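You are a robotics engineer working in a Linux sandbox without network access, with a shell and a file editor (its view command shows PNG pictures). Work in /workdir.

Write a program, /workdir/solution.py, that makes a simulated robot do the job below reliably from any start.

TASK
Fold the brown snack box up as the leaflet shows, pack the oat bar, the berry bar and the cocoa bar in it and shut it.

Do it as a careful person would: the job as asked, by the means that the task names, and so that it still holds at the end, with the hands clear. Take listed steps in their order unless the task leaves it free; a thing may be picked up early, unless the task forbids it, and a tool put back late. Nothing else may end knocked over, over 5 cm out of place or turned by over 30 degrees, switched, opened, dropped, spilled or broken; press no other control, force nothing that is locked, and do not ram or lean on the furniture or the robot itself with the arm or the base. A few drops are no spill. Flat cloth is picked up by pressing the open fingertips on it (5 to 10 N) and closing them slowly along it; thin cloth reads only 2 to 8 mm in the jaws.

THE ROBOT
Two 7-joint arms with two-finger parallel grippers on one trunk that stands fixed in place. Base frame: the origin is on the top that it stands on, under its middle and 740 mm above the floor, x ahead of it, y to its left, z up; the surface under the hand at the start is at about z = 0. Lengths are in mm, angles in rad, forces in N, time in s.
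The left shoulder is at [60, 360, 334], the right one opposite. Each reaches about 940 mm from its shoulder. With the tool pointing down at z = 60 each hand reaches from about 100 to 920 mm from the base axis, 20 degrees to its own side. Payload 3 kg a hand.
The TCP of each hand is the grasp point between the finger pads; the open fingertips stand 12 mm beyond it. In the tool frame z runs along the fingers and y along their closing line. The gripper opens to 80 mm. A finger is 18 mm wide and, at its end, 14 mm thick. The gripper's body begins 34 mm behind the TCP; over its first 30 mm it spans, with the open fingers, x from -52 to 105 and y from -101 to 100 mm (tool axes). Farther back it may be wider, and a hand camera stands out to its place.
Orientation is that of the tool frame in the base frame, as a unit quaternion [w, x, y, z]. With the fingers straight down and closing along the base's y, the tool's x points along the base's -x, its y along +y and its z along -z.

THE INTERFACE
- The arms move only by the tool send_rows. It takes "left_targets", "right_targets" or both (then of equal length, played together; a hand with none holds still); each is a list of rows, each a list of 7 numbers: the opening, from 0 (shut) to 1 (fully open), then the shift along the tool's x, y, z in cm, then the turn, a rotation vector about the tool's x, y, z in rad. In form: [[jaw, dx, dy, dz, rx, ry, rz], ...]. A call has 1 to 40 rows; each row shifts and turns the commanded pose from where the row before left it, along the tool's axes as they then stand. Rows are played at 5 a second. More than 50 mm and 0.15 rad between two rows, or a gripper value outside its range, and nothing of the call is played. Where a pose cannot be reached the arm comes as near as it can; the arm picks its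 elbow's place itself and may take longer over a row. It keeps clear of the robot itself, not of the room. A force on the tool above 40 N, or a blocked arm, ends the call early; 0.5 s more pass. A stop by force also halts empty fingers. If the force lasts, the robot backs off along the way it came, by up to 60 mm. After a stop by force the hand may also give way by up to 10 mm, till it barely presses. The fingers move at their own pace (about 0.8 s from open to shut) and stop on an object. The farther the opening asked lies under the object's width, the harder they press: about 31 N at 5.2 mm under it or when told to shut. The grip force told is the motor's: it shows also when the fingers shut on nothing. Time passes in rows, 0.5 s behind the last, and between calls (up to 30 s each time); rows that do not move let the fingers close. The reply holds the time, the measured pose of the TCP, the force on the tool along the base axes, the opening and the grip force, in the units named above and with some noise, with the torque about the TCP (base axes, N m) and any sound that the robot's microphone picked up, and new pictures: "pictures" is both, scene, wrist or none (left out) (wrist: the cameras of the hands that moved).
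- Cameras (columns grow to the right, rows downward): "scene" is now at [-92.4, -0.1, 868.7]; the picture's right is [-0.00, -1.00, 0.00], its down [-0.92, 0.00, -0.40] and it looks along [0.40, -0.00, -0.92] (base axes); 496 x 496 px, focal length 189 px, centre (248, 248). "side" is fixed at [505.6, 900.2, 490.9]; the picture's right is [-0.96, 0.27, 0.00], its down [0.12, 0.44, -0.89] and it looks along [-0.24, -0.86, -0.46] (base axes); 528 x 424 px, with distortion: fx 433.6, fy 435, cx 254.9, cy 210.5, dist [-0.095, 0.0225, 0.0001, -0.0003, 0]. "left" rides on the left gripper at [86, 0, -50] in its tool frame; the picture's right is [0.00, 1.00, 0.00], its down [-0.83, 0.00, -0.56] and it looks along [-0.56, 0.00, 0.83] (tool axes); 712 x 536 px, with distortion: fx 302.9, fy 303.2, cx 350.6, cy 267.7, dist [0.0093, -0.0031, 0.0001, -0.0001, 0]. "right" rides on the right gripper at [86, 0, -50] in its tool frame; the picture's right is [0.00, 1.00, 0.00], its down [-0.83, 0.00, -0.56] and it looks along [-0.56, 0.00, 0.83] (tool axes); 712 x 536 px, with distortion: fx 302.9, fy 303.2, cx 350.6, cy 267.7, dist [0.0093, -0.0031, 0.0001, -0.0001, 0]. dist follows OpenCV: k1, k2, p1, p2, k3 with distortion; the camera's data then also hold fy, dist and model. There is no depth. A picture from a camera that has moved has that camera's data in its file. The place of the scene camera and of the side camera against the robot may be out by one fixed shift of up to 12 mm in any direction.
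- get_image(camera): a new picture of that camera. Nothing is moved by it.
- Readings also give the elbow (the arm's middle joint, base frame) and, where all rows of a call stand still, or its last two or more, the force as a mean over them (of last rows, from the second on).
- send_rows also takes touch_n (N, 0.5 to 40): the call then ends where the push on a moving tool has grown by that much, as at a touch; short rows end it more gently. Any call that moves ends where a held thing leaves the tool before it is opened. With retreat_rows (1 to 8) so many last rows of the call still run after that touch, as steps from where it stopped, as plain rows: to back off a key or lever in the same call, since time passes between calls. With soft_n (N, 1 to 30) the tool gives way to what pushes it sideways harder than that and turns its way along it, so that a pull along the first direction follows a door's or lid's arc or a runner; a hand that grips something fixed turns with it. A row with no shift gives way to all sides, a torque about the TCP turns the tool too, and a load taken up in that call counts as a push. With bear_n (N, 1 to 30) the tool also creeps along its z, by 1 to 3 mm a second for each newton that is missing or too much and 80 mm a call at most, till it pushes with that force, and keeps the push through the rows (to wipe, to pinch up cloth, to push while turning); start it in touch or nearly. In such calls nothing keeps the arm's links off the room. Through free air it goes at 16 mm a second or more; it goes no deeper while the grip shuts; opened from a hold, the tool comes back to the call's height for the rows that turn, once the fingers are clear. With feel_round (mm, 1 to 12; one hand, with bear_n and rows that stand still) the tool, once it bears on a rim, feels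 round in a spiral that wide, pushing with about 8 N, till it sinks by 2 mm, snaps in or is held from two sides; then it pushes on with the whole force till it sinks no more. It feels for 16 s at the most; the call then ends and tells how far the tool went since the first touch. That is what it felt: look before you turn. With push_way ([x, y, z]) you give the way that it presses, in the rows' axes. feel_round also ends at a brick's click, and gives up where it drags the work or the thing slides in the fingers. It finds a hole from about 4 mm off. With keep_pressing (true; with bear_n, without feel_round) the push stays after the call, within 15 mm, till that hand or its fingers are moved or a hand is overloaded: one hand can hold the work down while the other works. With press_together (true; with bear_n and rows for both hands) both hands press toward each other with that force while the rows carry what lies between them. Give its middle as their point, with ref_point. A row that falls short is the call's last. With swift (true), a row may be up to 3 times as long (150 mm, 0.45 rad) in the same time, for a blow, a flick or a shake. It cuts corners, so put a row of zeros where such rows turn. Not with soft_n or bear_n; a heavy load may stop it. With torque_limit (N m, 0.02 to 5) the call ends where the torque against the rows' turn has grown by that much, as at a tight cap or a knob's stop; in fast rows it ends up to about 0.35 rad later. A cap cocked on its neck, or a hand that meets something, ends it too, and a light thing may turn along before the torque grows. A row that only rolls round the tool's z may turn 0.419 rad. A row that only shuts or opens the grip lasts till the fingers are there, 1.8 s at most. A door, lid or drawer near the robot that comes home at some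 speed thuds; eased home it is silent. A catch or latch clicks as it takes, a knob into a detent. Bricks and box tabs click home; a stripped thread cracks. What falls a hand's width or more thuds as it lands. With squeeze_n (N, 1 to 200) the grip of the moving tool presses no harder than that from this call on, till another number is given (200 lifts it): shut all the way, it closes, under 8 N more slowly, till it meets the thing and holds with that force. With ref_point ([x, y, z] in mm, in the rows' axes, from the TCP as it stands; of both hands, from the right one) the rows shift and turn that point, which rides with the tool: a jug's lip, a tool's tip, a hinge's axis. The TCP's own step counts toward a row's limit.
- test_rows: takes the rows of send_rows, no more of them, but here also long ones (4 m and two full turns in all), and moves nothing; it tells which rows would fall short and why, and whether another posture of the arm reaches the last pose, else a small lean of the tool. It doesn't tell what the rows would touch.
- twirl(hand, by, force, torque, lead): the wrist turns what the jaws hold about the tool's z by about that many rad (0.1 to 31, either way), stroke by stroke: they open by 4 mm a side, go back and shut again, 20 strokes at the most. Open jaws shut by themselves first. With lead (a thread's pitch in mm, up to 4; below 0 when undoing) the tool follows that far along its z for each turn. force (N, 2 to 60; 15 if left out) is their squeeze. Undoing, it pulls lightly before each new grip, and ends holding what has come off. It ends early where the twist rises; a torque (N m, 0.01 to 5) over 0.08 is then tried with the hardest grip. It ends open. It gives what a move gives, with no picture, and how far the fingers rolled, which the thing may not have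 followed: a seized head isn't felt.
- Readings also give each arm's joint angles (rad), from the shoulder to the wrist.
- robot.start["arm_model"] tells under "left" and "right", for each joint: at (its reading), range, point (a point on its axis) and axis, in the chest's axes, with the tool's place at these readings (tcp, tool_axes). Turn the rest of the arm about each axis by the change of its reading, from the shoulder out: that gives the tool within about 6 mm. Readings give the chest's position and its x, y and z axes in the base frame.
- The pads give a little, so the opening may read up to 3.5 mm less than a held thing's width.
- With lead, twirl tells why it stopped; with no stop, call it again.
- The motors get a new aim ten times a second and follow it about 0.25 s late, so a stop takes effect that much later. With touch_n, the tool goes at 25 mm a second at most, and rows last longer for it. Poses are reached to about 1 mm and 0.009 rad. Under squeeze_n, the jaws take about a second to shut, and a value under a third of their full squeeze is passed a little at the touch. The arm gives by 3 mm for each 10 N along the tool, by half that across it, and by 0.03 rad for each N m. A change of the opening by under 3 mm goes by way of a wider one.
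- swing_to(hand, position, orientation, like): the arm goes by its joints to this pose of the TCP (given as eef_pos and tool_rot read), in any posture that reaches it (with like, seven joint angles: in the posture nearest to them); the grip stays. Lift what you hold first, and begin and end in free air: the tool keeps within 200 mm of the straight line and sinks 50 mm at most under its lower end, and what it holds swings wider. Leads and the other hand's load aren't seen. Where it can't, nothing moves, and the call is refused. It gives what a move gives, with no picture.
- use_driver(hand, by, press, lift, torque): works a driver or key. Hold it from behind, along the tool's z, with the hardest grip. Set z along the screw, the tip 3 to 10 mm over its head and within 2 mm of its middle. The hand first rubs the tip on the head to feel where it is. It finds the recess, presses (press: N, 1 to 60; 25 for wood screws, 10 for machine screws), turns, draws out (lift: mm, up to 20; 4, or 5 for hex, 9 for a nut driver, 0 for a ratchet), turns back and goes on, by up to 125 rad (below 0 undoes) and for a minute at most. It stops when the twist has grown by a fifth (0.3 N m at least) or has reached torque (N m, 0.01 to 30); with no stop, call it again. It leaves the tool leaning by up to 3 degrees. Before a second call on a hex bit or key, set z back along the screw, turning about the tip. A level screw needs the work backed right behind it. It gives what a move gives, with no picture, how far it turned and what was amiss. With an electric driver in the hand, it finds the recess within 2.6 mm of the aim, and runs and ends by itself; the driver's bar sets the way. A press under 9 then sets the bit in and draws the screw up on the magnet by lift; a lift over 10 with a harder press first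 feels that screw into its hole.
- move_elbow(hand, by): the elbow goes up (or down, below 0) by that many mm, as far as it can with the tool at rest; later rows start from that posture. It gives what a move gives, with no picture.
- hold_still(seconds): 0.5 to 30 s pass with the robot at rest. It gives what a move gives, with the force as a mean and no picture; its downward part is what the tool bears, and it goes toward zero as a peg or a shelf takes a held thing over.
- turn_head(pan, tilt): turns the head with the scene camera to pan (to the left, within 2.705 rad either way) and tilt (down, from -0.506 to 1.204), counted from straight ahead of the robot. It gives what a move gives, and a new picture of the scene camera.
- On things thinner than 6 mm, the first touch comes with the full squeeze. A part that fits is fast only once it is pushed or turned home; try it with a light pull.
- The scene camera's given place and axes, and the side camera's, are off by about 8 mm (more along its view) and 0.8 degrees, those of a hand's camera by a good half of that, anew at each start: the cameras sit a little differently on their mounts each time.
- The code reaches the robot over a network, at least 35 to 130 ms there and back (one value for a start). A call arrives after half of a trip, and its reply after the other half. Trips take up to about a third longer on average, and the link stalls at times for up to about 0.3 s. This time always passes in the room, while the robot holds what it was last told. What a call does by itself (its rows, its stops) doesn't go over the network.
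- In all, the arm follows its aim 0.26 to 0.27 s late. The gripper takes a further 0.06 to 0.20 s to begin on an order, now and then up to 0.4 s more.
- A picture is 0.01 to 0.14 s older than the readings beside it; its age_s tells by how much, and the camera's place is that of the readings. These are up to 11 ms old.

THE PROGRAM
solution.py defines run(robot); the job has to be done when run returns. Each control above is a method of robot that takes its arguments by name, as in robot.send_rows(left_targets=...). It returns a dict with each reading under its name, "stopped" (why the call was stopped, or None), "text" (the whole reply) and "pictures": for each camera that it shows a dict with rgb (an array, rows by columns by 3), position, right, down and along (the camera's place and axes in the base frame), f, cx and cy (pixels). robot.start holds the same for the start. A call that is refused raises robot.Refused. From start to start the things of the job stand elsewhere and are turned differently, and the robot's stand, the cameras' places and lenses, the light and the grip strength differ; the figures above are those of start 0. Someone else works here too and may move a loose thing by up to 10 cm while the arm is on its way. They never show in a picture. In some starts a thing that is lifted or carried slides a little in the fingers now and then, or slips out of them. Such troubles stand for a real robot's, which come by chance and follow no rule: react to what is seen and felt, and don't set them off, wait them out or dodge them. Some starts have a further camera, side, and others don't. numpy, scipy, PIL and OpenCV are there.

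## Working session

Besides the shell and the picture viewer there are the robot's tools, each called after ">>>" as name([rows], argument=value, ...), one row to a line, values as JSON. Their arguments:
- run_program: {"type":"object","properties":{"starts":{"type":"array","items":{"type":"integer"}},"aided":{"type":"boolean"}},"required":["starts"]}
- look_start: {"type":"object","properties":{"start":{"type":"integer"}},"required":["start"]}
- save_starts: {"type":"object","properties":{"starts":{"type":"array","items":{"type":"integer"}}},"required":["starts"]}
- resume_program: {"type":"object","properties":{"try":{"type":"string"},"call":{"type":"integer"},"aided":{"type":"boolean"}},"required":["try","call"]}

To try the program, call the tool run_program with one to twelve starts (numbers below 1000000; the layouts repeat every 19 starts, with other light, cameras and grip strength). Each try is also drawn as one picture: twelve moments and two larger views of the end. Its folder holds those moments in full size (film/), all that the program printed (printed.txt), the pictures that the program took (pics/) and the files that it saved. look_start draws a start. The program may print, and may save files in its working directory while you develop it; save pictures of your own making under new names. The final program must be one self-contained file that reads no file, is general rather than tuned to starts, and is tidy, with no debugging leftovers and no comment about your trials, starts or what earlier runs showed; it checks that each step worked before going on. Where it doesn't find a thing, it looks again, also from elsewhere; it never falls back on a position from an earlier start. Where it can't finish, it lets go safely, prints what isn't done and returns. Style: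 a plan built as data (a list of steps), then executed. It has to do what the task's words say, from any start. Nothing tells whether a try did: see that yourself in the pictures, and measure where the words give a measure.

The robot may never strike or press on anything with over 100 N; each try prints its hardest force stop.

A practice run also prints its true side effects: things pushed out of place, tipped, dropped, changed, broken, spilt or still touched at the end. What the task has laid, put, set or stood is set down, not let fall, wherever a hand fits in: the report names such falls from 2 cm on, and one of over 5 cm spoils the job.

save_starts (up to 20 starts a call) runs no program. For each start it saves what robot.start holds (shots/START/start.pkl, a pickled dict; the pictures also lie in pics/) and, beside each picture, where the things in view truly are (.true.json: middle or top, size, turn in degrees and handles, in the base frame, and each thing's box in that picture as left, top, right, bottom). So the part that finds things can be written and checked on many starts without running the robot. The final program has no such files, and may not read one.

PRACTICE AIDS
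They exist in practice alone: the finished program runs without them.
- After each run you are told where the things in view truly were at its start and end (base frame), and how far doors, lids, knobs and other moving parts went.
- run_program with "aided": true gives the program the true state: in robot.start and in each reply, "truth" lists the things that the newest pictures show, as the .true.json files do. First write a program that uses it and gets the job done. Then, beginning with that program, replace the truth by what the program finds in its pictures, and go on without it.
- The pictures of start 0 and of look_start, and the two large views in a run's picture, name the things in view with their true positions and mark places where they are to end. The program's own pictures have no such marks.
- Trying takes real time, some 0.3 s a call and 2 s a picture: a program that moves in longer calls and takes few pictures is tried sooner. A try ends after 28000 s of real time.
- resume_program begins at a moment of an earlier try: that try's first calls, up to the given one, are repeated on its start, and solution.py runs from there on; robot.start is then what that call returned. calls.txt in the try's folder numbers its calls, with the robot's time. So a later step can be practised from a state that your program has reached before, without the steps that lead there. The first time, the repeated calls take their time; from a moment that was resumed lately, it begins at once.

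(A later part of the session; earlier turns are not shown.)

```bash
cd /workdir; cat job.py
```

```text
# ---------------------------------------------------------------- the job

ATTEMPTS = 8
LEAFLET_ASIDE = 512         # the leaflet stands this far out while the box is folded
WORK_AREA = [(0, -425), (425, -425), (425, 345), (0, 345)]
SURVEY = [(330, 440), (400, -450), (230, 0), (200, 520), (200, -520), (480, 250), (480, -250), (200, 250), (200, -250)]
BAR_IGNORES = ('box', 'ahead')
BENT_ELBOW = 0.95           # rad; an arm that is straighter has little reach to spare
PACKING = (316, 33, 0)      # where the box is packed and shut
OPEN_BOX = Box(PACKING, 0, {'side+': 90, 'side-': 90, 'back': 32, 'flap': 60, 'wing+': 92, 'wing-': 92})
IN_TRAY = {'oat': (-62, -62), 'berry': (0, -25), 'cocoa': (38, 38)}     # v where a bar is set down and where it ends


class Job:
    def __init__(self, robot):
        self.room = Room()
        self.arms = Arms(robot, self.room)
        self.eyes = Eyes(self.arms)
        self.places, self.leaflet_home, self.first_views, self.overview = {}, None, [], (None, [])

    @property
    def box(self):
        return self.room.box

    # ---- looking

    def view(self, targets, distance=300, hands=OTHER, azimuth=None):
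        """A picture of one of the targets by a hand's camera, if one can get there."""
        def effort(way):
            (p, R), (q, S) = way.poses[0], self.arms.aim[way.hand]
            return norm(p - q) / 60 + (3 * norm(rotvec(R.T @ S)) if azimuth is None else abs(wrap(way.detail - azimuth)) / 3)

        ways = [way._replace(cost=way.cost + effort(way)) for target in targets for way in viewing_ways(target, distance, hands)]
        for _ in range(3):
            track = self.arms.choose(ways)
            if track:
                self.arms.park(OTHER[track.way.hand])
                self.arms.rise(track.way.hand)
                self.arms.grip(track.way.hand, 1.0)
                if self.arms.try_swing(track.way.hand, track.Q[0], search=True):
                    return self.eyes.take(track.way.hand)
        return []

    def viewpoints(self):
        """Pictures of the table from ever other places."""
        for hand in OTHER:
            self.arms.park(hand)
        if self.overview[0] is not self.arms.reply:
            self.overview = (self.arms.reply, self.eyes.take('scene', *OTHER))
        yield self.overview[1]
        for target in SURVEY:
            yield self.view([vec(*target, 0)], 400) + self.eyes.take('scene')

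    def search(self, what, find):
        for views in self.viewpoints():
            found = find(views)
            if found is not None:
                return found
        raise Trouble(f'the {what} is nowhere to be seen')

    def locate_bar(self, name):
        def find(views):
            place = self.eyes.find_thing(views, name)
            if place and self.in_tray(place):       # from afar, card in shadow can pass for a wrapper
                close = self.view([vec(*place[:3])])
                return self.eyes.find_thing(close, name) if close else place
            return place

        self.room.easel = self.eyes.find_leaflet(next(self.viewpoints())) or self.room.easel
        self.note(name, self.search(f'{name} bar', find))

    def note(self, name, place):
        self.places[name], self.room.things[name] = place, block(place, SIZES[name])
        if self.in_tray(place):
            del self.room.things[name]

    def in_tray(self, place):
        return self.box.angles['front'] > 60 and np.abs(self.box.local(vec(*place[:3]))).max() < 90

    def confirm(self, *hands, panels=(), within=8):
        """Makes sure that the box still lies where the hands have come to, and takes its exact place."""
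        def stayed(within):
            return share > 0.85 and norm(box.xy - before.xy) < within and abs(box.yaw - before.yaw) < within / 2.5

        before, views = self.box, self.eyes.take(*hands)
        share, box = self.eyes.fit_box(views, before, panels)
        if not stayed(3.5):
            share, box = self.eyes.fit_box(views + self.eyes.take('scene'), before, panels)
        if share > 0.85:
            self.room.box = box
        if not stayed(within):
            raise Trouble('the box is not where it was')

    def recognise(self, views, panels=(), expected=None):
        return self.eyes.find_box(views, self.box, panels, expected) if views else None

    def inspect(self, panels=(), expected=None):
        """Looks at the box from above and measures those creases."""
        for azimuth, distance in ((None, 300), (90, 330), (180, 380)):
            points = self.box.outline(panels or ['floor'])
            target = (points.min(0) + points.max(0) + self.box.at(0, 0, 0)) / 3 * (1, 1, 0) + 30 * Z
            views = self.view([target], distance, azimuth=azimuth) + self.eyes.take('scene')
            box = self.recognise(views, panels, expected)
            if box:
                self.room.box = box
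                return
            self.right_tray(views)
        self.room.box = self.search('box', lambda views: self.recognise(views, panels, expected))

    def right_tray(self, views):
        """The open box can also rest on its lid; if it does, presses the tray down again."""
        standing = self.box
        tipped = 10 < standing.angles['back'] < 60 and self.eyes.find_box(views, lid_pressed(standing), ('floor',))
        if tipped and tipped.angles['floor'] > 10:
            self.room.box = tipped
            track = self.arms.choose(righting_ways(tipped), ('box',))
            try:
                if track:
                    hand = self.arms.begin(track)
                    self.arms.move(hand, track.way.poses[1], touch_n=12, may_stop=True)
                    self.arms.rise(hand, 160)
            finally:
                self.room.box = standing.moved(tipped.xy, tipped.yaw)

    def find_things(self):
        for hand in OTHER:
            self.arms.rise(hand, 360)
        self.room.easel, self.first_views = self.search('leaflet', lambda views: (place := self.eyes.find_leaflet(views)) and (place, views))
        self.leaflet_home = self.room.easel
        self.find_blank()
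        self.find_wall()

    def find_blank(self):
        seen = self.search('box', self.recognise)
        self.room.box = self.box.moved(seen.xy, seen.yaw)

    def find_wall(self):
        self.eyes.table_end = self.search("table's end", self.eyes.find_table)
        self.room.wall = self.eyes.table_end - 32

    def calibrate(self):
        """Views of the flat blank from several sides show how the cameras really sit."""
        self.find_blank()
        middles = [self.box.at(u, v, 0) for u, v in ((0, -70), (60, 20), (-60, 20), (60, -160), (-60, -160))]
        corners = [self.box.at(u, v, 0) for u in (95, -95) for v in (150, -145, -300)]
        views = []
        for hand, (targets, distance, azimuth) in product(OTHER, ((middles, 350, 0), (corners, 150, 90), (middles, 280, 180),
                                                                  (corners, 150, -90), (middles, 230, -90))):
            views += self.view([p for p in targets if p[0] > 90], distance, [hand], azimuth)
        views += next(self.viewpoints())
        box = self.eyes.calibrate(views, self.box)
        if not box:
            raise Trouble('the pictures of the blank do not agree')
        self.room.box, self.leaflet_home = box, self.eyes.find_leaflet(self.first_views) or self.leaflet_home
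        self.room.easel = self.search('leaflet', self.eyes.find_leaflet)
        self.find_wall()
        battery = self.eyes.find_thing(views[-3:], 'battery')
        if battery:
            self.note('battery', battery)

    # ---- making room

    def move_leaflet(self, home=None):
        """Sets the leaflet down at its home, or else straight out of the way."""
        arms = self.arms
        for attempt in range(3):
            self.room.easel = xy, yaw = self.search('leaflet', self.eyes.find_leaflet)
            goal = home or (vec(LEAFLET_ASIDE, xy[1]), 0)
            if norm(xy - goal[0]) < 12 + 6 * attempt and abs(yaw - goal[1]) < 3 + attempt:
                return
            track = arms.choose(leaflet_ways((xy, yaw), goal), ('easel', 'ahead'))
            if not track or attempt == 2:
                raise Trouble('the leaflet does not get to its place')
            hand, side = arms.begin(track), track.way.detail
            seen = self.eyes.find_leaflet(self.eyes.take('scene', OTHER[hand]))
            if seen is None or norm((seen[0] - xy) * (1, 1 if home else 0.2)) < 20:
                if arms.move(hand, track.way.poses[1], touch_n=4, may_stop=True):
                    arms.move(hand, (*on_leaflet(xy, yaw, side), 0.3), step=6)
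                    arms.grip(hand, 0.0)
                    arms.move(hand, on_leaflet(xy, yaw, side, lift=3), on_leaflet(*goal, side, lift=3),
                              on_leaflet(*goal, side), step=8, may_stop=True)
                    arms.grip(hand, 0.8)
                    arms.shift(hand, on_leaflet(*goal, side, before=12)[0] - on_leaflet(*goal, side)[0])
                arms.shift(hand, -70 * arms.aim[hand][1][:, 2], step=20)
            arms.rise(hand, 340)

    def put_leaflet_back(self):
        if self.leaflet_home:
            self.move_leaflet(self.leaflet_home)

    def make_way_for_leaflet(self):
        """Draws the box toward the robot till the leaflet's place is free."""
        for _ in range(3 * bool(self.leaflet_home)):
            (x, _), yaw = self.leaflet_home
            foot = x - 96.5 - 210 * abs(sin(yaw))
            by = min(self.box.outline()[:, 0].max() + 15 - foot, self.box.xy[0] - 150)
            if by > 10 and self.box.angles['lid'] > 75:
                self.draw_back(by)
            elif by > 10:
                self.bring(self.box.moved(self.box.xy - (by, 0), self.box.yaw))

    def work_area(self):
        return cv2.convexHull(np.float32([*WORK_AREA, *self.box.outline()[:, :2]]))

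    def clear_bar(self, name):
        for other in IN_TRAY:
            if other == name or other not in self.places:
                self.locate_bar(other)
        if reaches_into(self.places[name], self.work_area()):
            self.park_bar(name)
            self.locate_bar(name)
            if reaches_into(self.places[name], self.work_area()):
                raise Trouble(f'the {name} bar is still in the way')

    def surroundings(self, name, box):
        """What a bar and the hand on it keep clear of; the folded box counts for a bar that lies outside it."""
        things = {other: block for other, block in self.room.things.items() if other != name}
        if box.angles['back'] > 10 and not self.in_tray(self.places[name]):
            things.update(lid=box.hull(('lid', 'flap', 'wing+', 'wing-')), tray=box.hull(('floor', 'side+', 'side-')))
        return things

    def clearance(self, name, places):
        outlines, things = np.array([footprint(place) for place in places]) + CARD * Z, self.surroundings(name, self.box)
        gaps = np.minimum(block_gap(outlines, 0, things.values()), easel_gap(outlines, 0, *self.room.easel))
        return np.where(self.eyes.on_table(outlines).all(1), gaps, -99)

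    def picks(self, name, leans, lift, places=None, box=None):
        """Tracks to pick a bar up where it lies, or at one of the places."""
        self.room.things.pop(name, None)
        things, self.room.things = self.room.things, self.surroundings(name, box or self.box)
        tracks = self.arms.options(bar_ways([(self.places[name], 0)] if places is None else places, leans, OTHER, lift), BAR_IGNORES)
        self.room.things = things
        return tracks

    def spare_spots(self, name):
        """Places for a bar, with their costs, that are clear of the known things and of the folding that is to come."""
        place, area, folded = self.places[name], self.work_area(), self.box.angles['back'] > 10
        spots = [Place(x, self.eyes.table_end + y, 0, yaw)
                 for x, y, yaw in product(range(190, 570, 30), range(130, TABLE_WIDTH - 50, 30), (0, 90))]
        return [(spot, far / 25 + max(0, 80 - gap) / 4)
                for spot, gap in zip(spots, self.clearance(name, spots)) for far in [norm(vec(*spot[:2]) - place[:2])]
                if gap > 35 and far > 40 and (folded or not reaches_into(spot, area, 15))
                and (spot.x < 500 or abs(spot.y - self.room.easel[0][1]) > 420)]

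    def handy(self, name, spots):
        """Those of the spots from which a bar can be packed with ease."""
        lifts = [packing_lift(OPEN_BOX, spot) for spot, _ in spots]
        tracks = [track for lift in set(lifts)
                  for track in self.picks(name, (0,), lift, [spot for spot, its in zip(spots, lifts) if its == lift], OPEN_BOX)
                  if track.room > 12 and track.Q[:, 3].min() > BENT_ELBOW]
        return list({spot._replace(yaw=spot.yaw % 180): t.way.cost for t in tracks for spot in t.way.detail[:1]}.items())

    def park_bar(self, name):
        """Lays a bar on bare table beside the work; else hands it over on the flat blank, or drags it."""
        picks = self.picks(name, (0, 18, -18, 36, -30), 45)
        if not picks:
            self.drag_bar(name, (0, 18, -18))
            return
        spots = self.spare_spots(name)
        patches, bare = np.array([footprint(spot, 150, 96) for spot, _ in spots]), False
        for views in self.viewpoints():
            bare = bare | self.eyes.bare(views, patches)
            free = [spot for spot, share in zip(spots, bare.mean(1)) if share > 0.97]
            if self.move_bar(name, picks, self.handy(name, free), 45):
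                return
        middle = [(Place(x, 0, 0, yaw), 0) for x, yaw in product((280, 340), (0, 90))]
        if self.box.angles['side+'] > 10 or not self.move_bar(name, picks, middle, 45):
            self.drag_bar(name, (0,))

    def drag_bar(self, name, leans):
        """Draws a bar over the table to where a hand with one of these leans can get astride it."""
        place, ends = self.places[name], []
        for length, direction in product((45, 80), range(0, 360, 30)):
            way = [Place(*vec(*place[:3]) + part * length * heading(direction), place.yaw) for part in np.linspace(0, 1, 6)]
            gaps = self.clearance(name, way)
            if gaps[1:].min() > min(gaps[0] - 1, 5) and gaps[-1] > 12:
                ends.append((way[-1], length / 10 + max(0, 45 - gaps[-1]) / 3))
        for end in dict.fromkeys(pick.way.detail[0][:3] for pick in self.picks(name, leans, 45, ends)):
            track = self.arms.choose(dragging_ways(place, vec(*end) - place[:3]), BAR_IGNORES)
            if track:
                hand = self.arms.begin(track)
                by = vec(*self.confirm_bar(hand, name, place)[:3]) - place[:3]
                return self.drag(hand, *[(p + by, R) for p, R in track.way.poses[1:]], 5)
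        raise Trouble(f'the {name} bar is out of reach')

    def confirm_bar(self, hand, name, place):
        views = self.eyes.take(hand)
        seen = self.eyes.find_thing(views, name) or self.eyes.fit_thing(views, name, [(place.x, place.y, place.yaw)], 35, 0.5)
< truncated lines 291-442 >
...lready, the first pass only loosens the crease."""
        arms, length, met, loose = self.arms, lifter.edge.length, None, raised
        for _ in range(6):
            arms.move(hand, lifter.pose(length + 6, 12), lifter.pose(length + 4, 5))
            arms.move(hand, still=7, bear_n=3)
            arms.move(hand, still=8, bear_n=push, push=lifter.inward)
            met = met or lifter.place(*arms.pose(hand))[0]
            rise = np.linspace(0, 0.55 * length, 8) if loose else np.linspace(0, 12 + length / 4, 7)
            outs = np.sqrt(length ** 2 - (rise + loose * length / 8) ** 2)
            p, R = arms.aim[hand]
            arms.move(hand, *[(p + lifter.inward * (outs[0] - out) + Z * z, R) for out, z in zip(outs[1:], rise[1:])],
                      bear_n=push, push=lifter.inward)
            held = raised or -arms.force(hand) @ lifter.inward > 2
            if held and loose:
                return met
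            loose = loose or held
            arms.move(hand, lifter.pose(length + 8, lifter.place(*arms.pose(hand))[1] + 4))
        raise Trouble('the edge slips off the finger')

    def fold_over(self, hand, name, detail, top, seconds):
        """Bends a panel well past where it is to stay, since it springs back."""
        arms, edge, angle = self.arms, EDGES[name], self.box.angles[name]
        lifter, length = Lifter(self.box, edge, *detail), edge.length
        if angle > 35:
            arms.move(hand, lifter.pose(length + 6, length * sin(min(angle, 50)) - 12))
        else:
            met = self.catch(hand, lifter, 17)
            if angle < 5:
                lifter.edge = edge._replace(crease=edge.crease + np.clip(met + 2 - length, -4, 4))
        self.press(OTHER[hand], 14)
        path = [lifter.folding(a) for a in (58, 65, 75, *np.linspace(90, top, 2 + int(top - 90) // 12))]
        arms.move(hand, *path, step=8)
        arms.wait(seconds)
        arms.move(hand, *path[::-1], lifter.pose(length * cos(50) + 5, length - 8), step=10)
        arms.move(hand, lifter.pose(length * cos(50) + 10, length + 45))

    def fold_side(self, name):
        hand, detail = self.hold_for(*side_ways(self.box, name))
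        self.fold_over(hand, name, detail, 142, 10)

    def fold_ear(self, name):
        start = self.box.angles[name] - 20
        hand, detail = self.hold_for(*ear_ways(self.box, name, start, 160), force=14)
        path = [peg(self.box, name, a, *detail) for a in np.linspace(start, 160, 13)]
        self.arms.move(hand, peg(self.box, name, start, *detail, 70), path[0], step=25)
        self.arms.move(hand, *path[1:], step=7)
        self.arms.wait(1)
        self.arms.move(hand, *path[:4:-2])
        self.arms.rise(hand)

    def raise_front(self):
        """Bends the front wall up and its upper creases over."""
        arms = self.arms
        hand, detail = self.hold_for(*front_ways(self.box), ignore=('box',))
        lifter, length = Lifter(self.box, EDGES['front'], *detail), EDGES['front'].length
        self.catch(hand, lifter, 12, raised=self.box.outline(['inner'])[:, 2].max() > 22)
        arms.move(hand, *[lifter.pose(length * cos(a), length * sin(a) - 14) for a in (55, 68, 80, 88)], step=10)
        over = [lifter.pose(*inner_wall(80, top, top / 5, 35)) for top in (30, 42, 54, 66, 78)]
        arms.move(hand, *over, step=8)
        arms.wait(2)
        arms.move(hand, *over[3:0:-1], lifter.pose(10, 85), lifter.pose(35, 85), lifter.pose(45, 115), step=15)

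    def roll_over(self):
        """One finger rolls the inner wall in, the other backs the front wall; sliding down both, they set the tabs."""
        arms = self.arms
        hand, (u, azimuth) = self.hold_for(*fork_ways(self.box), force=18, panels=FRONT)

        def go(*points, **options):
            arms.move(hand, *[fork(self.box, u, azimuth, *point) for point in points], **{'step': 8, **options})

        def lean(outward, upward):
            missing = (arms.force(hand) @ self.box.R + (0, outward, upward)) * (0, 1, 1)
            arms.shift(hand, self.box.R @ missing * 0.35, still=3, may_stop=True)

        path = front_path(self.box)
        if self.box.angles['front'] > 70:
            go((-30, 28, 80), (-30, 28, 52), (-26, 12, 38), (-23, 5, 38), step=20)
        elif limp(self.box):
            go(path[0], step=40)
            go(*path[1:], (-23, 5, 38))
        else:
            go(path[0], step=40)
            go(*path[1:])
            go((-25, 33, 52), step=40, still=1)
            go((-24, 33, 39), *[(-23, outer, 38) for outer in (26, 19, 12, 5)], still=1)
        go((-26, 2, 28), (-30, 2, 18), (-30, 2, 11))
        for inside, z in ((-23, 11), (-16, 12), (-9, 13.5)):
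            go((inside, 2, z), still=2, may_stop=True)
            self.press(OTHER[hand], 18)
        go((-3, -3, 14), step=40, still=4, may_stop=True)
        for _ in range(6):
            if arms.width(hand) > 10.5:
                self.press(OTHER[hand], 22)
                lean(10, 2)
        lean(1, 0)
        if arms.width(hand) < 12:
            for jaw, rows in ((0.0, 14), (0.2, 10)):
                arms.grip(hand, jaw, squeeze_n=6, may_stop=True)
                arms.move(hand, still=rows, bear_n=24, may_stop=True)
        arms.grip(hand, 0.4, squeeze_n=200, may_stop=True)

    def raise_back(self):
        """Tips the tray over its back crease, while the lid lies on the table."""
        arms, way = self.arms, self.reach_box(tipping_ways(self.box), within=8)
        hand, path = way.hand, [tipping(self.box, *way.detail, a) for a in np.linspace(0, 90, 16)]
        arms.move(hand, path[0])
        arms.grip(hand, 0.0)
        arms.move(hand, *path[1:])
        arms.wait(10)
        arms.move(hand, *path[-2:0:-1])
        arms.move(hand, path[0], touch_n=6, may_stop=True)
        arms.grip(hand, 0.5)

    def fold_on_lid(self, name, top, seconds):
        arms, standing = self.arms, self.box
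        worker, holder = self.plan_pair(*lid_part_ways(standing, name), ignore=('box',), then=lid_pressed(standing))
        arms.park(worker.way.hand)
        other = arms.begin(holder)
        self.confirm(other, within=10)
        arms.move(other, *holder.way.poses[1:-1], step=20)
        self.hold(other, holder.way.poses[-1])
        self.room.box = lid_pressed(self.box)
        try:
            hand = arms.begin(worker)
            self.confirm(*OTHER, within=15)
            self.fold_over(hand, name, worker.way.detail, top, seconds)
            arms.park(hand)
            arms.release(other)
            arms.move(other, *holder.way.poses[-2::-1], step=20)
        finally:
            self.room.box = self.box.folded({part: standing.angles[part] for part in ('floor', 'back', 'lid')})

    # ---- packing and shutting

    def misplaced(self, name):
        corners = self.box.local(footprint(self.places[name]))
        return np.abs(corners[:, 0]).max() > 76 or not -92 < corners[:, 1].min() < corners[:, 1].max() < IN_TRAY[name][1] + 27

    def pack(self, name):
        def follow_box(hand, goal):
            before, views = self.box, self.eyes.take(hand, 'scene')
            box = self.recognise(views) or self.recognise(views[1:])
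            self.room.box = box or before
            if box and norm(box.xy - before.xy) < 20 and abs(box.yaw - before.yaw) < 8:
                return Place(*box.at(0, first, CARD), goal.yaw + box.yaw - before.yaw)
            return None

        arms, (first, last) = self.arms, IN_TRAY[name]
        self.locate_bar(name)
        if self.misplaced(name):
            goals, lift = [(Place(*self.box.at(0, first, CARD), self.box.yaw), 0)], packing_lift(self.box, self.places[name])
            hand = self.move_bar(name, self.picks(name, (0,), lift), goals, lift, follow_box)
            if not hand:
                self.park_bar(name)
                raise Trouble(f'the {name} bar is hard to reach')
            if not self.in_tray(self.places[name]):
                raise Trouble('the box is not where it was')
            if last != first:
                R = arms.aim[hand][1]
                arms.grip(hand, 0.0)
                arms.move(hand, *[(self.box.at(0, first + 44, z), R) for z in (85, 45)])
                arms.move(hand, (self.box.at(0, first + 44, 24), R), touch_n=4)
                arms.move(hand, (self.box.at(0, last + 32, 24), R), step=5)
                arms.move(hand, *[(self.box.at(0, last + 38, z), R) for z in (24, 85)])
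        views = self.view([self.box.at(0, 0, 20)])
        self.room.box = self.recognise(views) or self.box
        place = self.eyes.find_thing(views, name) if views else None
        if place is not None:
            self.note(name, place)
        if place is None or self.misplaced(name):
            raise Trouble(f'the {name} bar does not lie in its place in the box')

    def shut(self):
        """The right hand swings the lid over, the left one stops the box and tucks the flap in."""
        arms, path = self.arms, lid_path(self.box)
        pusher_way, tucker_way = self.begin_pair(*shutting_ways(self.box))
        u = tucker_way.detail

        def push(*path, step):
            arms.move('right', *[pusher(self.box, *pusher_way.detail, *at) for at in path], step=step)

        arms.move('left', tucker(self.box, u, 125, 45, 30), tucker(self.box, u, 93.5, 40, 30), step=20)
        push(path[1], step=40)
        push(*path[2:], step=12)
        arms.move('left', tucker(self.box, u, 140, 45, 30), tucker(self.box, u, 140, 125))
        push([149], [155], step=6)
        standing, self.room.box = self.box, self.box.folded({'back': 90, 'lid': 62})
        try:
            self.confirm(*OTHER, panels=('lid', 'flap'), within=20)
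        finally:
            self.room.box = self.box.folded({part: standing.angles[part] for part in SHUT})
        flap = self.box.angles['flap']
        push([156], step=3)
        arms.move('left', on_flap(self.box, u, 156, flap, 25, 50), on_flap(self.box, u, 156, flap, 10))
        arms.move('left', *[on_flap(self.box, u, 156, a) for a in np.linspace(flap, 104, 7)], step=5)
        for total in (159, 162, 165, 168):
            push([total], step=3)
            arms.move('left', on_flap(self.box, u, total, 105), step=5)
        push([171], step=3)
        arms.shift('left', self.box.R @ vec(0, 15, 6), step=8)
        push([175], [180], step=3)
        arms.rise('left', 120)
        arms.wait(2)
        arms.shift('right', self.box.R @ vec(0, -30, 110))

    # ---- carrying the plan out

    def let_go(self):
        arms = self.arms
        if self.room.carrier:
            arms.wait(1)
            if arms.width(self.room.carrier) > 12:
                arms.shift(self.room.carrier, Z * (15 - arms.aim[self.room.carrier][0][2]), touch_n=3, may_stop=True)
            self.set_down(self.room.carrier)
        for hand in sorted(OTHER, key=lambda hand: hand in arms.engaged):
            if arms.jaw[hand] < 0.4 and arms.width(hand) > 1:
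                arms.grip(hand, 0.5, may_stop=True)
            arms.rise(hand)

    def holds(self, step):
        """Whether the creases stand within the step's ranges, and its tabs have been heard to click."""
        if self.arms.clicks < 2 * bool(step.latched):
            self.inspect((*step.result, *step.latched))
            return False
        expected = {name: (low + high) / 2 for name, (low, high) in step.result.items()}
        self.inspect(tuple(expected), {**expected, **step.latched})
        return all(low <= self.box.angles[name] <= high for name, (low, high) in step.result.items())

    def carry_out(self, step):
        """Tries a step till it has worked; returns why not if it does not."""
        self.room.failed.clear()
        for _ in range(ATTEMPTS):
            reason = None
            try:
                if step.station:
                    self.bring(self.box.moved(step.station[:2], step.station[2]))
                step.action(self, *step.arguments)
            except (Trouble, self.arms.robot.Refused) as trouble:
                reason = str(trouble)
            try:
                self.let_go()
                if step.result:
                    reason = None if self.holds(step) else reason or 'the card does not stay folded'
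                elif reason and step.station:
                    self.inspect()
            except (Trouble, self.arms.robot.Refused) as trouble:
                reason = str(trouble)
            if not reason:
                return None
        return reason

    def withdraw(self):
        for hand in OTHER:
            self.arms.park(hand)


# words, action and its arguments, where the box lies for it (x, y, yaw), the range for each crease afterwards,
# the creases that the two tabs then hold
Step = namedtuple('Step', 'words action arguments station result latched', defaults=((), None, None, {}))
SHUT = {'back': (80, 98), 'lid': (84, 100)}

PLAN = [
    Step('find the box and the leaflet', Job.find_things),
    Step('set the leaflet aside', Job.move_leaflet),
    Step('calibrate the cameras', Job.calibrate),
    *[Step(f'take the {name} bar out of the way', Job.clear_bar, (name,)) for name in IN_TRAY],
    Step('fold the first side wall up', Job.fold_side, ('side+',), (212, -40, -12), {'side+': (72, 96)}),
    Step('fold the second side wall up', Job.fold_side, ('side-',), (212, -30, -90), {'side-': (72, 96)}),
    *[Step('fold an ear in', Job.fold_ear, (name,), station, {name: (74, 118)})
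      for name, station in (('front ear-', (212, -30, -90)), ('front ear+', (212, -30, -90)),
                            ('back ear+', (255, -40, 0)), ('back ear-', (255, -40, 0)))],
    Step('fold the front wall up', Job.raise_front, (), (285, -60, 0), {'front': (26, 75), 'top': (8, 65), 'inner': (-12, 32)}),
    Step('roll the front wall over till its tabs click', Job.roll_over, (), (285, -60, 0),
         {'front': (78, 100)}, {'top': 87, 'inner': 92}),
    Step('fold the back wall up', Job.raise_back, (), (292, 20, 0), {'back': (24, 50)}),
    Step('fold the flap', Job.fold_on_lid, ('flap', 108, 2), (285, 238, 0), {'flap': (42, 80)}),
    Step('fold the first wing', Job.fold_on_lid, ('wing+', 160, 10), (225, 190, 0), {'wing+': (85, 105)}),
    Step('fold the second wing', Job.fold_on_lid, ('wing-', 160, 10), (300, 232, 0), {'wing-': (85, 105)}),
    *[Step(f'pack the {name} bar', Job.pack, (name,), PACKING) for name in IN_TRAY],
    Step('shut the lid', Job.shut, (), PACKING, SHUT)]

TIDYING = [
    Step("move the box out of the leaflet's place", Job.make_way_for_leaflet),
    Step('put the leaflet back', Job.put_leaflet_back)]

LEAVING = [Step('take the hands away', Job.withdraw)]


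def run(robot):
    job = Job(robot)
    for steps in (PLAN, TIDYING, LEAVING):
        for k, step in enumerate(steps):
            reason = job.carry_out(step)
            if reason:
                print(f'Could not {step.words}: {reason}. Not done:', '; '.join(later.words for later in steps[k:]))
                break
```

```bash
cd /workdir; cat core.py
```

```text
import math
from collections import namedtuple
from itertools import product

import cv2
import numpy as np
from scipy.spatial.transform import Rotation

X, Y, Z = np.eye(3)
OTHER = {'left': 'right', 'right': 'left'}


class Trouble(Exception):
    """A step cannot be carried out."""


# ---------------------------------------------------------------- geometry

def vec(*parts):
    return np.array(parts, float)


def norm(v):
    return np.linalg.norm(v, axis=-1)


def sin(deg):
    return math.sin(math.radians(deg))


def cos(deg):
    return math.cos(math.radians(deg))


def wrap(deg, period=360):
    return (deg + period / 2) % period - period / 2


def rot(axis, deg):
    x, y, z = axis
    K = np.array([[0, -z, y], [z, 0, -x], [-y, x, 0]])
    return np.eye(3) + sin(deg) * K + (1 - cos(deg)) * K @ K


def rotvec(R):
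    return Rotation.from_matrix(R).as_rotvec()


def heading(deg):
    return vec(cos(deg), sin(deg), 0)


def down(azimuth, lean=0, roll=0):
    """Fingers down, the camera toward azimuth; lean > 0 tips the wrist to the camera's side."""
    return rot(Z, azimuth) @ rot(Y, lean) @ rot(X, roll) @ np.diag([1., -1, -1])


def between(a, b, step, turn=0.14):
    """Evenly spaced poses after a, up to and including b."""
    rv = rotvec(a[1].T @ b[1])
    n = max(1, math.ceil(max(norm(b[0] - a[0]) / step, norm(rv) / turn)))
    return [(a[0] + (b[0] - a[0]) * k / n, a[1] @ Rotation.from_rotvec(rv * k / n).as_matrix())
            for k in range(1, n + 1)]


# ---------------------------------------------------------------- the arms

DH = [(0, 334, 0), (0, 0, -90), (0, 316, 90), (82.5, 0, 90), (-82.5, 384, -90), (0, 0, 90), (88, 0, 90)]
SIGN = {'right': vec(1, 1, 1, -1, 1, -1, 1), 'left': vec(-1, 1, -1, -1, -1, -1, -1)}
ZERO = vec(0, 0, 0, 0, 0, math.pi, 0)
LIMITS = np.array([[-2.862, 2.862], [-1.728, 1.728], [-2.862, 2.862], [0.105, 3.037],
                   [-2.862, 2.862], [-0.576, 3.124], [-3.648, 2.077]])
BASE = {'left': vec(60, 360, 0), 'right': vec(60, -360, 0)}
TOOL = np.array([[-1, 0, 0, 0], [0, -1, 0, 0], [0, 0, 1, 207], [0, 0, 0, 1.]])
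HAND, FINGER = 8, 9
# Spheres that cover an arm: link, centre in the link's frame, radius.
SPHERES = np.array(
    [(0, 0, 0, 20, 75), (0, 0, 0, 80, 65), (0, 0, 0, 140, 58), (0, -70, 30, 25, 55), (0, -70, -30, 25, 55),
     (1, 0, -75, 0, 56), (1, 0, -30, 0, 60), (1, 0, -25, -70, 58), (1, 0, 0, -130, 60),
     (2, 0, 0, 30, 58), (2, 0, 0, 75, 56), (2, 0, -70, 25, 58), (2, 0, -130, 0, 58), (2, 0, -180, 0, 56),
     (3, 0, 0, -100, 58), (3, 25, 15, -55, 56), (3, 82, 58, 0, 54), (3, 82, 25, 0, 55),
     (4, 0, 0, 25, 55), (4, 0, 0, 58, 54), (4, -55, 50, 15, 56), (4, -82, 100, 0, 57),
     (5, 0, 35, 0, 50), (5, 0, 82, 0, 49), (5, 0, 0, -230, 56), (5, 0, 35, -180, 52), (5, 0, 72, -135, 34),
     (5, 0, 85, -95, 32), (5, 0, 88, -55, 38),
     (6, 0, 0, 5, 50), (6, 45, 0, 0, 50), (6, 88, 38, 0, 45), (6, 88, -10, 0, 46),
     (7, 0, 0, 70, 46), (7, 0, 55, 85, 28), (7, 0, -55, 85, 28)]
    + [(HAND, 0, y, z, r) for y in range(-80, 81, 20) for z, r in ((-55, 23), (-85, 28))]
    + [(HAND, -35, 0, -54, 21), (HAND, -35, 0, -70, 21), (HAND, 45, 0, -88, 14), (HAND, 66, 0, -78, 12),
       (HAND, 88, 0, -66, 23)]
    + [(FINGER, 0, s * y, z, r) for s in (1, -1) for y, z, r in ((8, 3, 10), (10, -18, 13))], float)
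LINK, RADIUS = SPHERES[:, 0].astype(int), SPHERES[:, 4]
MAST = np.array([(0, 0, 15, 48), (0, 0, 55, 40), (50, 10, 90, 18), (50, -10, 90, 18)]
                + [(x, 0, 90, 28) for x in (20, -20, -60, -100)]
                + [(-6 - 0.195 * (z - 100), 0, z, 21) for z in range(110, 860, 20)], float)


def frames(hand, Q):
    """Frames of the base, the seven links and the tool for each row of joint angles."""
    angles = SIGN[hand] * Q + ZERO
    c, s = np.cos(angles), np.sin(angles)
    F = np.zeros((len(Q), 9, 4, 4))
    F[:, 0] = np.eye(4)
    F[:, 0, :3, 3] = BASE[hand]
    for j, (a, d, twist) in enumerate(DH):
        ca, sa = round(cos(twist)), round(sin(twist))
        T = np.zeros((len(Q), 4, 4))
        T[:, 0, 0], T[:, 0, 1] = c[:, j], -s[:, j]
        T[:, 1, 0], T[:, 1, 1] = s[:, j] * ca, c[:, j] * ca
        T[:, 2, 0], T[:, 2, 1] = s[:, j] * sa, c[:, j] * sa
        T[:, :, 2:] = [[0, a], [-sa, -sa * d], [ca, ca * d], [0, 1]]
        F[:, j + 1] = F[:, j] @ T
    F[:, 8] = F[:, 7] @ TOOL
    return F


def tool_pose(hand, q):
    T = frames(hand, q[None])[0, 8]
    return T[:3, 3], T[:3, :3]


def solve(hand, P, R, Q, pull=0):
    """Joint angles near Q for the poses P, R, and which of them were reached."""
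    rest, Q = Q, Q.copy()
    todo = np.arange(len(Q))
    for k in range(pull + 14):
        F = frames(hand, Q[todo])
        miss = np.c_[(P[todo] - F[:, 8, :3, 3]) / 300, rotvec(R[todo] @ F[:, 8, :3, :3].transpose(0, 2, 1))]
        if k >= pull:
            off = np.abs(miss).max(1) > 1e-3
            todo, F, miss = todo[off], F[off], miss[off]
            if not len(todo):
                break
        axes = F[:, 1:8, :3, 2] * SIGN[hand][:, None]
        Jt = np.concatenate([np.cross(axes, (F[:, 8:, :3, 3] - F[:, 1:8, :3, 3]) / 300), axes], 2)
        J = Jt.transpose(0, 2, 1)
        drift = (0.7 * (k < pull) * (rest[todo] - Q[todo]))[..., None]
        step = (drift + Jt @ np.linalg.solve(J @ Jt + 1e-5 * np.eye(6), miss[..., None] - J @ drift))[..., 0]
        Q[todo] += step * np.minimum(1, 0.5 / (np.abs(step).max(1, keepdims=True) + 1e-9))
    reached = np.ones(len(Q), bool)
    reached[todo] = False
    return Q, reached


def usual_posture(hand, P, R, swivel):
    wrist, sign = P - R[:, :, 2] * 207 - BASE[hand], SIGN[hand][0]
    bearing = np.arctan2(wrist[:, 1], wrist[:, 0])
    roll = math.pi - sign * (np.arctan2(-R[:, 0, 1], R[:, 1, 1]) + math.pi - bearing)
    one = np.ones(len(P))
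    return np.c_[sign * bearing - 1.2 * swivel, 0.1 - 0.3 * np.abs(swivel) * one, 1.2 * swivel * one, 2.5 * one,
                 0.6 * swivel * one, 0.6 * one, (roll + 3.927) % (2 * math.pi) - 3.927]


def joint_room(Q):
    return np.minimum(Q - LIMITS[:, 0], LIMITS[:, 1] - Q).min(-1)


def spheres(hand, Q, jaw):
    centres = SPHERES[:, 1:4].copy()
    if hand == 'left':
        centres[np.isin(LINK, (1, 3, 5)), 1] *= -1
        centres[np.isin(LINK, (2, 4, 6)), 2] *= -1
    centres[LINK == FINGER, 1] += np.sign(centres[LINK == FINGER, 1]) * 40 * jaw
    F = frames(hand, Q)[:, np.minimum(LINK, HAND)]
    return (F[..., :3, :3] @ centres[..., None])[..., 0] + F[..., :3, 3]


def distances(A, B):
    squares = (A * A).sum(-1)[..., None] + (B * B).sum(-1)[..., None, :] - 2 * A @ np.swapaxes(B, -1, -2)
    return np.sqrt(np.maximum(squares, 0))


def arms_apart(A, B):
    """Gap between two arms' spheres; hands are known better than links and may come closer."""
    sure = 15 * np.outer(LINK >= HAND, LINK >= HAND)
    return (distances(A, B) - (RADIUS[:, None] + RADIUS - sure)).min((-1, -2))


# ---------------------------------------------------------------- the box

def both_sides(name, parent, hinge, outward, outline):
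    return {name + tag: (parent.replace('*', tag), (s * hinge[0], hinge[1]), (s * outward[0], outward[1]),
                         [(s * u, v) for u, v in outline][::s]) for tag, s in (('+', 1), ('-', -1))}


def symmetric(half):
    return half + [(-u, v) for u, v in half[::-1]]


# Panels of the flat blank in the box's frame (u across, v toward the front wall):
# parent, a point on the crease, direction away from the parent, outline.
PANELS = {
    'floor': (None, (0, -91.5), (0, 1), symmetric([(86.3, -91.5), (86.3, 91.5)])),
    **both_sides('side', 'floor', (86.3, 0), (1, 0), [(86.3, -89), (135.3, -89), (135.3, 89), (86.3, 89)]),
    **both_sides('front ear', 'side*', (112, 88), (0, 1),
                 [(90.5, 89), (133, 89), (133, 129.5), (123, 149.5), (90.5, 149.5)]),
    **both_sides('back ear', 'side*', (112, -88), (0, -1),
                 [(91.5, -89), (91.5, -143.5), (123, -143.5), (133, -123.5), (133, -89)]),
    'front': ('floor', (0, 91.5), (0, 1), symmetric([(88.5, 91.5), (88.5, 138.5)])),
    'top': ('front', (0, 138.5), (0, 1), symmetric([(86, 138.5), (86, 145.6)])),
    'inner': ('top', (0, 145.6), (0, 1), symmetric([(84.5, 145.6), (82, 192.5)])),
    'back': ('floor', (0, -91.5), (0, -1), symmetric([(88.5, -139), (88.5, -91.5)])),
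    'lid': ('back', (0, -139), (0, -1), symmetric([(84, -312), (84, -139)])),
    'flap': ('lid', (0, -312), (0, -1), symmetric([(67, -353), (78, -312)])),
    **both_sides('wing', 'lid', (82, -225), (1, 0),
                 [(84, -306), (123, -291), (123, -187), (106, -159), (92, -147), (84, -145)])}
CARD, WALL = 3.0, 50.5
BAR, BATTERY = vec(120, 36, 19), vec(140, 68, 26)
SIZES = {'oat': BAR, 'berry': BAR, 'cocoa': BAR, 'battery': BATTERY}


class Box:
    """Where the box lies, how far each crease is folded and how far the tray is tipped back (degrees)."""

    def __init__(self, xy=(0, 0), yaw=0, angles=None):
        self.xy, self.yaw = vec(*xy[:2]), yaw
        self.angles = {**dict.fromkeys(PANELS, 0.0), **(angles or {})}

    def moved(self, xy, yaw):
        return Box(xy, yaw, self.angles)

    def folded(self, angles):
        return Box(self.xy, self.yaw, {**self.angles, **angles})

    @property
    def R(self):
        return rot(Z, self.yaw)

    def at(self, *p):
        return np.r_[self.xy, 0] + self.R @ vec(*p)

    def local(self, p):
        return (p - np.r_[self.xy, 0]) @ self.R

    def pose(self, p, R):
        return self.at(*p), self.R @ R

    def placements(self):
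        """For each panel the turn and shift that take its flat outline to where it is."""
        placed = {}
        for name, (parent, hinge, outward, _) in PANELS.items():
            R0, t0 = placed[parent] if parent else (self.R, np.r_[self.xy, 0])
            R, pivot = rot((outward[1], -outward[0], 0), self.angles[name]), vec(*hinge, CARD / 2)
            placed[name] = (R0 @ R, t0 + R0 @ (pivot - R @ pivot))
        return placed

    def outline(self, names=PANELS):
        return np.vstack([np.c_[PANELS[name][3], np.zeros(len(PANELS[name][3]))] @ R.T + t
                          for name, (R, t) in self.placements().items() if name in names])

    def hull(self, names):
        """One upright block round these panels, from the table up."""
        points = self.local(self.outline(names))
        low, high = points.min(0) * (1, 1, 0), points.max(0)
        return self.R, self.at(*(low + high) / 2), (high - low) / 2

    def blocks(self):
        blocks = []
        for name, (R, t) in self.placements().items():
            outline = np.array(PANELS[name][3])
            low, high = outline.min(0), outline.max(0)
            blocks.append((R, t + R @ vec(*(low + high) / 2, CARD / 2), vec(*(high - low) / 2, CARD / 2)))
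        return blocks


# ---------------------------------------------------------------- planning

def block_gap(P, radii, blocks):
    gap = np.full(P.shape[:-2], 999.0)
    for R, centre, half in blocks:
        d = np.abs((P - centre) @ R) - half
        gap = np.minimum(gap, (norm(np.maximum(d, 0)) + np.minimum(d.max(-1), 0) - radii).min(-1))
    return gap


def easel_gap(P, radii, xy, yaw):
    L = (P - np.r_[xy, 0]) @ rot(Z, yaw)
    faces = np.maximum(-0.879 * (L[..., 0] + 96.5) + 0.477 * L[..., 2], 0.986 * (L[..., 0] - 96.5) + 0.166 * L[..., 2])
    section, end = np.maximum(faces, L[..., 2] - 265), np.abs(L[..., 1]) - 210
    outside = np.hypot(np.maximum(section, 0), np.maximum(end, 0))
    return (outside + np.minimum(np.maximum(section, end), 0) - radii).min(-1)


# One hand's way through some poses, as wished and as the arm would take it.
Way = namedtuple('Way', 'hand jaw poses cost detail', defaults=(0, None))
Track = namedtuple('Track', 'way Q spheres room cost')


class Room:
    """What the arms have to keep clear of."""

    def __init__(self):
        self.box, self.easel, self.things, self.carrier = Box(), None, {}, None
        self.wall, self.ahead = -555, 610
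        self.failed = []        # postures that have not served

    def gaps(self, hand, Q, jaw, fingers=True):
        P = spheres(hand, Q, jaw)
        moving, outer = LINK >= 2, (LINK >= 5) & (fingers | (LINK < FINGER))
        M, O = P[:, moving], P[:, outer]
        gaps = {
            'joints': joint_room(Q) * 200,
            'mast': (distances(M, MAST[:, :3]) - RADIUS[moving, None] - MAST[:, 3]).min((1, 2)),
            'itself': (distances(O, P[:, LINK <= 1]) - RADIUS[outer, None] - RADIUS[LINK <= 1]).min((1, 2)),
            'other base': (norm(O - BASE[OTHER[hand]] - np.minimum(O[..., 2:], 100) * Z) - RADIUS[outer]).min(1) - 105,
            'wall': (M[..., 1] - RADIUS[moving]).min(1) - self.wall,
            'ahead': (np.maximum(self.ahead - O[..., 0] + 0.3 * O[..., 2], O[..., 2] - 280) - RADIUS[outer]).min(1),
            'table': (O[..., 2] - RADIUS[outer]).min(1) + 10,
            'box': block_gap(O, RADIUS[outer], self.box.blocks()) + 10,
            'things': block_gap(O, RADIUS[outer], self.things.values()) + 10,
            'fingers': block_gap(P[:, LINK == FINGER], RADIUS[LINK == FINGER], self.things.values()) + 4}
        if self.easel:
            gaps['easel'] = easel_gap(M, RADIUS[moving], *self.easel)
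        if hand == self.carrier:
            tool = frames(hand, Q)[:, None, 8, :3]
            bar = tool[..., 3] - 10 * Z + vec(-44, 0, 44)[:, None] * np.cross(tool[..., 1], Z)
            gaps['bar to easel'], gaps['bar to box'] = easel_gap(bar, 28, *self.easel), block_gap(bar, 22, self.box.blocks())
        return P, gaps

    def tracks(self, ways, ignore=(), swivels=(0, 0.35, -0.35, 0.7, -0.7)):
        """All postures that take the ways, best first; from its third pose on a way may move the box."""
        found = []
        for hand, jaw, count in sorted({(w.hand, w.jaw, len(w.poses)) for w in ways}):
            group = [w for w in ways if (w.hand, w.jaw, len(w.poses)) == (hand, jaw, count)]
            index, swivel = np.repeat(np.arange(len(group)), len(swivels)), np.tile(swivels, len(group))
            P, R = (np.array([[pose[i] for pose in w.poses] for w in group]) for i in (0, 1))
            Q = usual_posture(hand, P[index, 0], R[index, 0], swivel)
            room, history = np.full(len(Q), 999.0), []
            for k in range(count):
                if not len(Q):
                    break
                Q, reached = solve(hand, P[index, k], R[index, k], Q, pull=0 if k else 8)
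                S, gaps = self.gaps(hand, Q, jaw, fingers=False)
                wrist = P[index, k] - 207 * R[index, k, :, 2] - BASE[hand]
                gaps['cramped'] = np.maximum(norm(wrist[:, :2]) - 245, wrist[:, 2] - 470)
                room = np.min([room] + [gap for name, gap in gaps.items()
                                        if name not in ignore and (name != 'box' or k < 2)], 0)
                keep = reached & (room > 0)
                history = [(q[keep], s[keep]) for q, s in history + [(Q, S)]]
                Q, room, index, swivel = Q[keep], room[keep], index[keep], swivel[keep]
            found += [Track(group[index[i]], np.array([q[i] for q, _ in history]), np.array([s[i] for _, s in history]),
                            room[i], group[index[i]].cost + 4 * abs(swivel[i])) for i in range(len(Q))]
        for hand, q in self.failed:
            found = [t._replace(cost=t.cost + 60 * (t.way.hand == hand and np.abs(t.Q[0] - q).max() < 0.2)) for t in found]
        return sorted(found, key=lambda t: -merit(t.room, t.cost))


AMPLE = 35


def merit(room, cost):
    return np.minimum(room, AMPLE) - cost


def best_pair(workers, holders, extra=lambda worker, holder: 0):
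    """The tracks for two hands that leave the most room, and that room."""
    best = (-999, None, None, -999)
    for worker in workers:
        side, y = np.sign(BASE[worker.way.hand][1]), worker.way.poses[0][0][1]
        mates = [(t, worker.cost + t.cost + extra(worker.way.detail, t.way.detail) + max(0, side * (t.way.poses[0][0][1] - y) - 60) / 4)
                 for t in holders if t.way.hand != worker.way.hand]
        mates = [(t, cost) for t, cost in mates if merit(min(worker.room, t.room), cost) > best[0]]
        if not mates:
            continue
        cost, room = vec(*(c for _, c in mates)), vec(*(min(t.room, worker.room) for t, _ in mates))
        alive = np.arange(len(mates))
        for k, held in [(k, -1) for k in range(len(worker.spheres))[::-1]] + [(0, 0)]:
            if len(alive):
                others = np.array([mates[i][0].spheres[held] for i in alive])
                room[alive] = np.minimum(room[alive], arms_apart(worker.spheres[k], others))
                alive = alive[merit(room[alive], cost[alive]) > best[0]]
        if len(alive):
            i = alive[np.argmax(merit(room[alive], cost[alive]))]
            best = (merit(room[i], cost[i]), worker, mates[i][0], room[i])
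    return best[1:]
```

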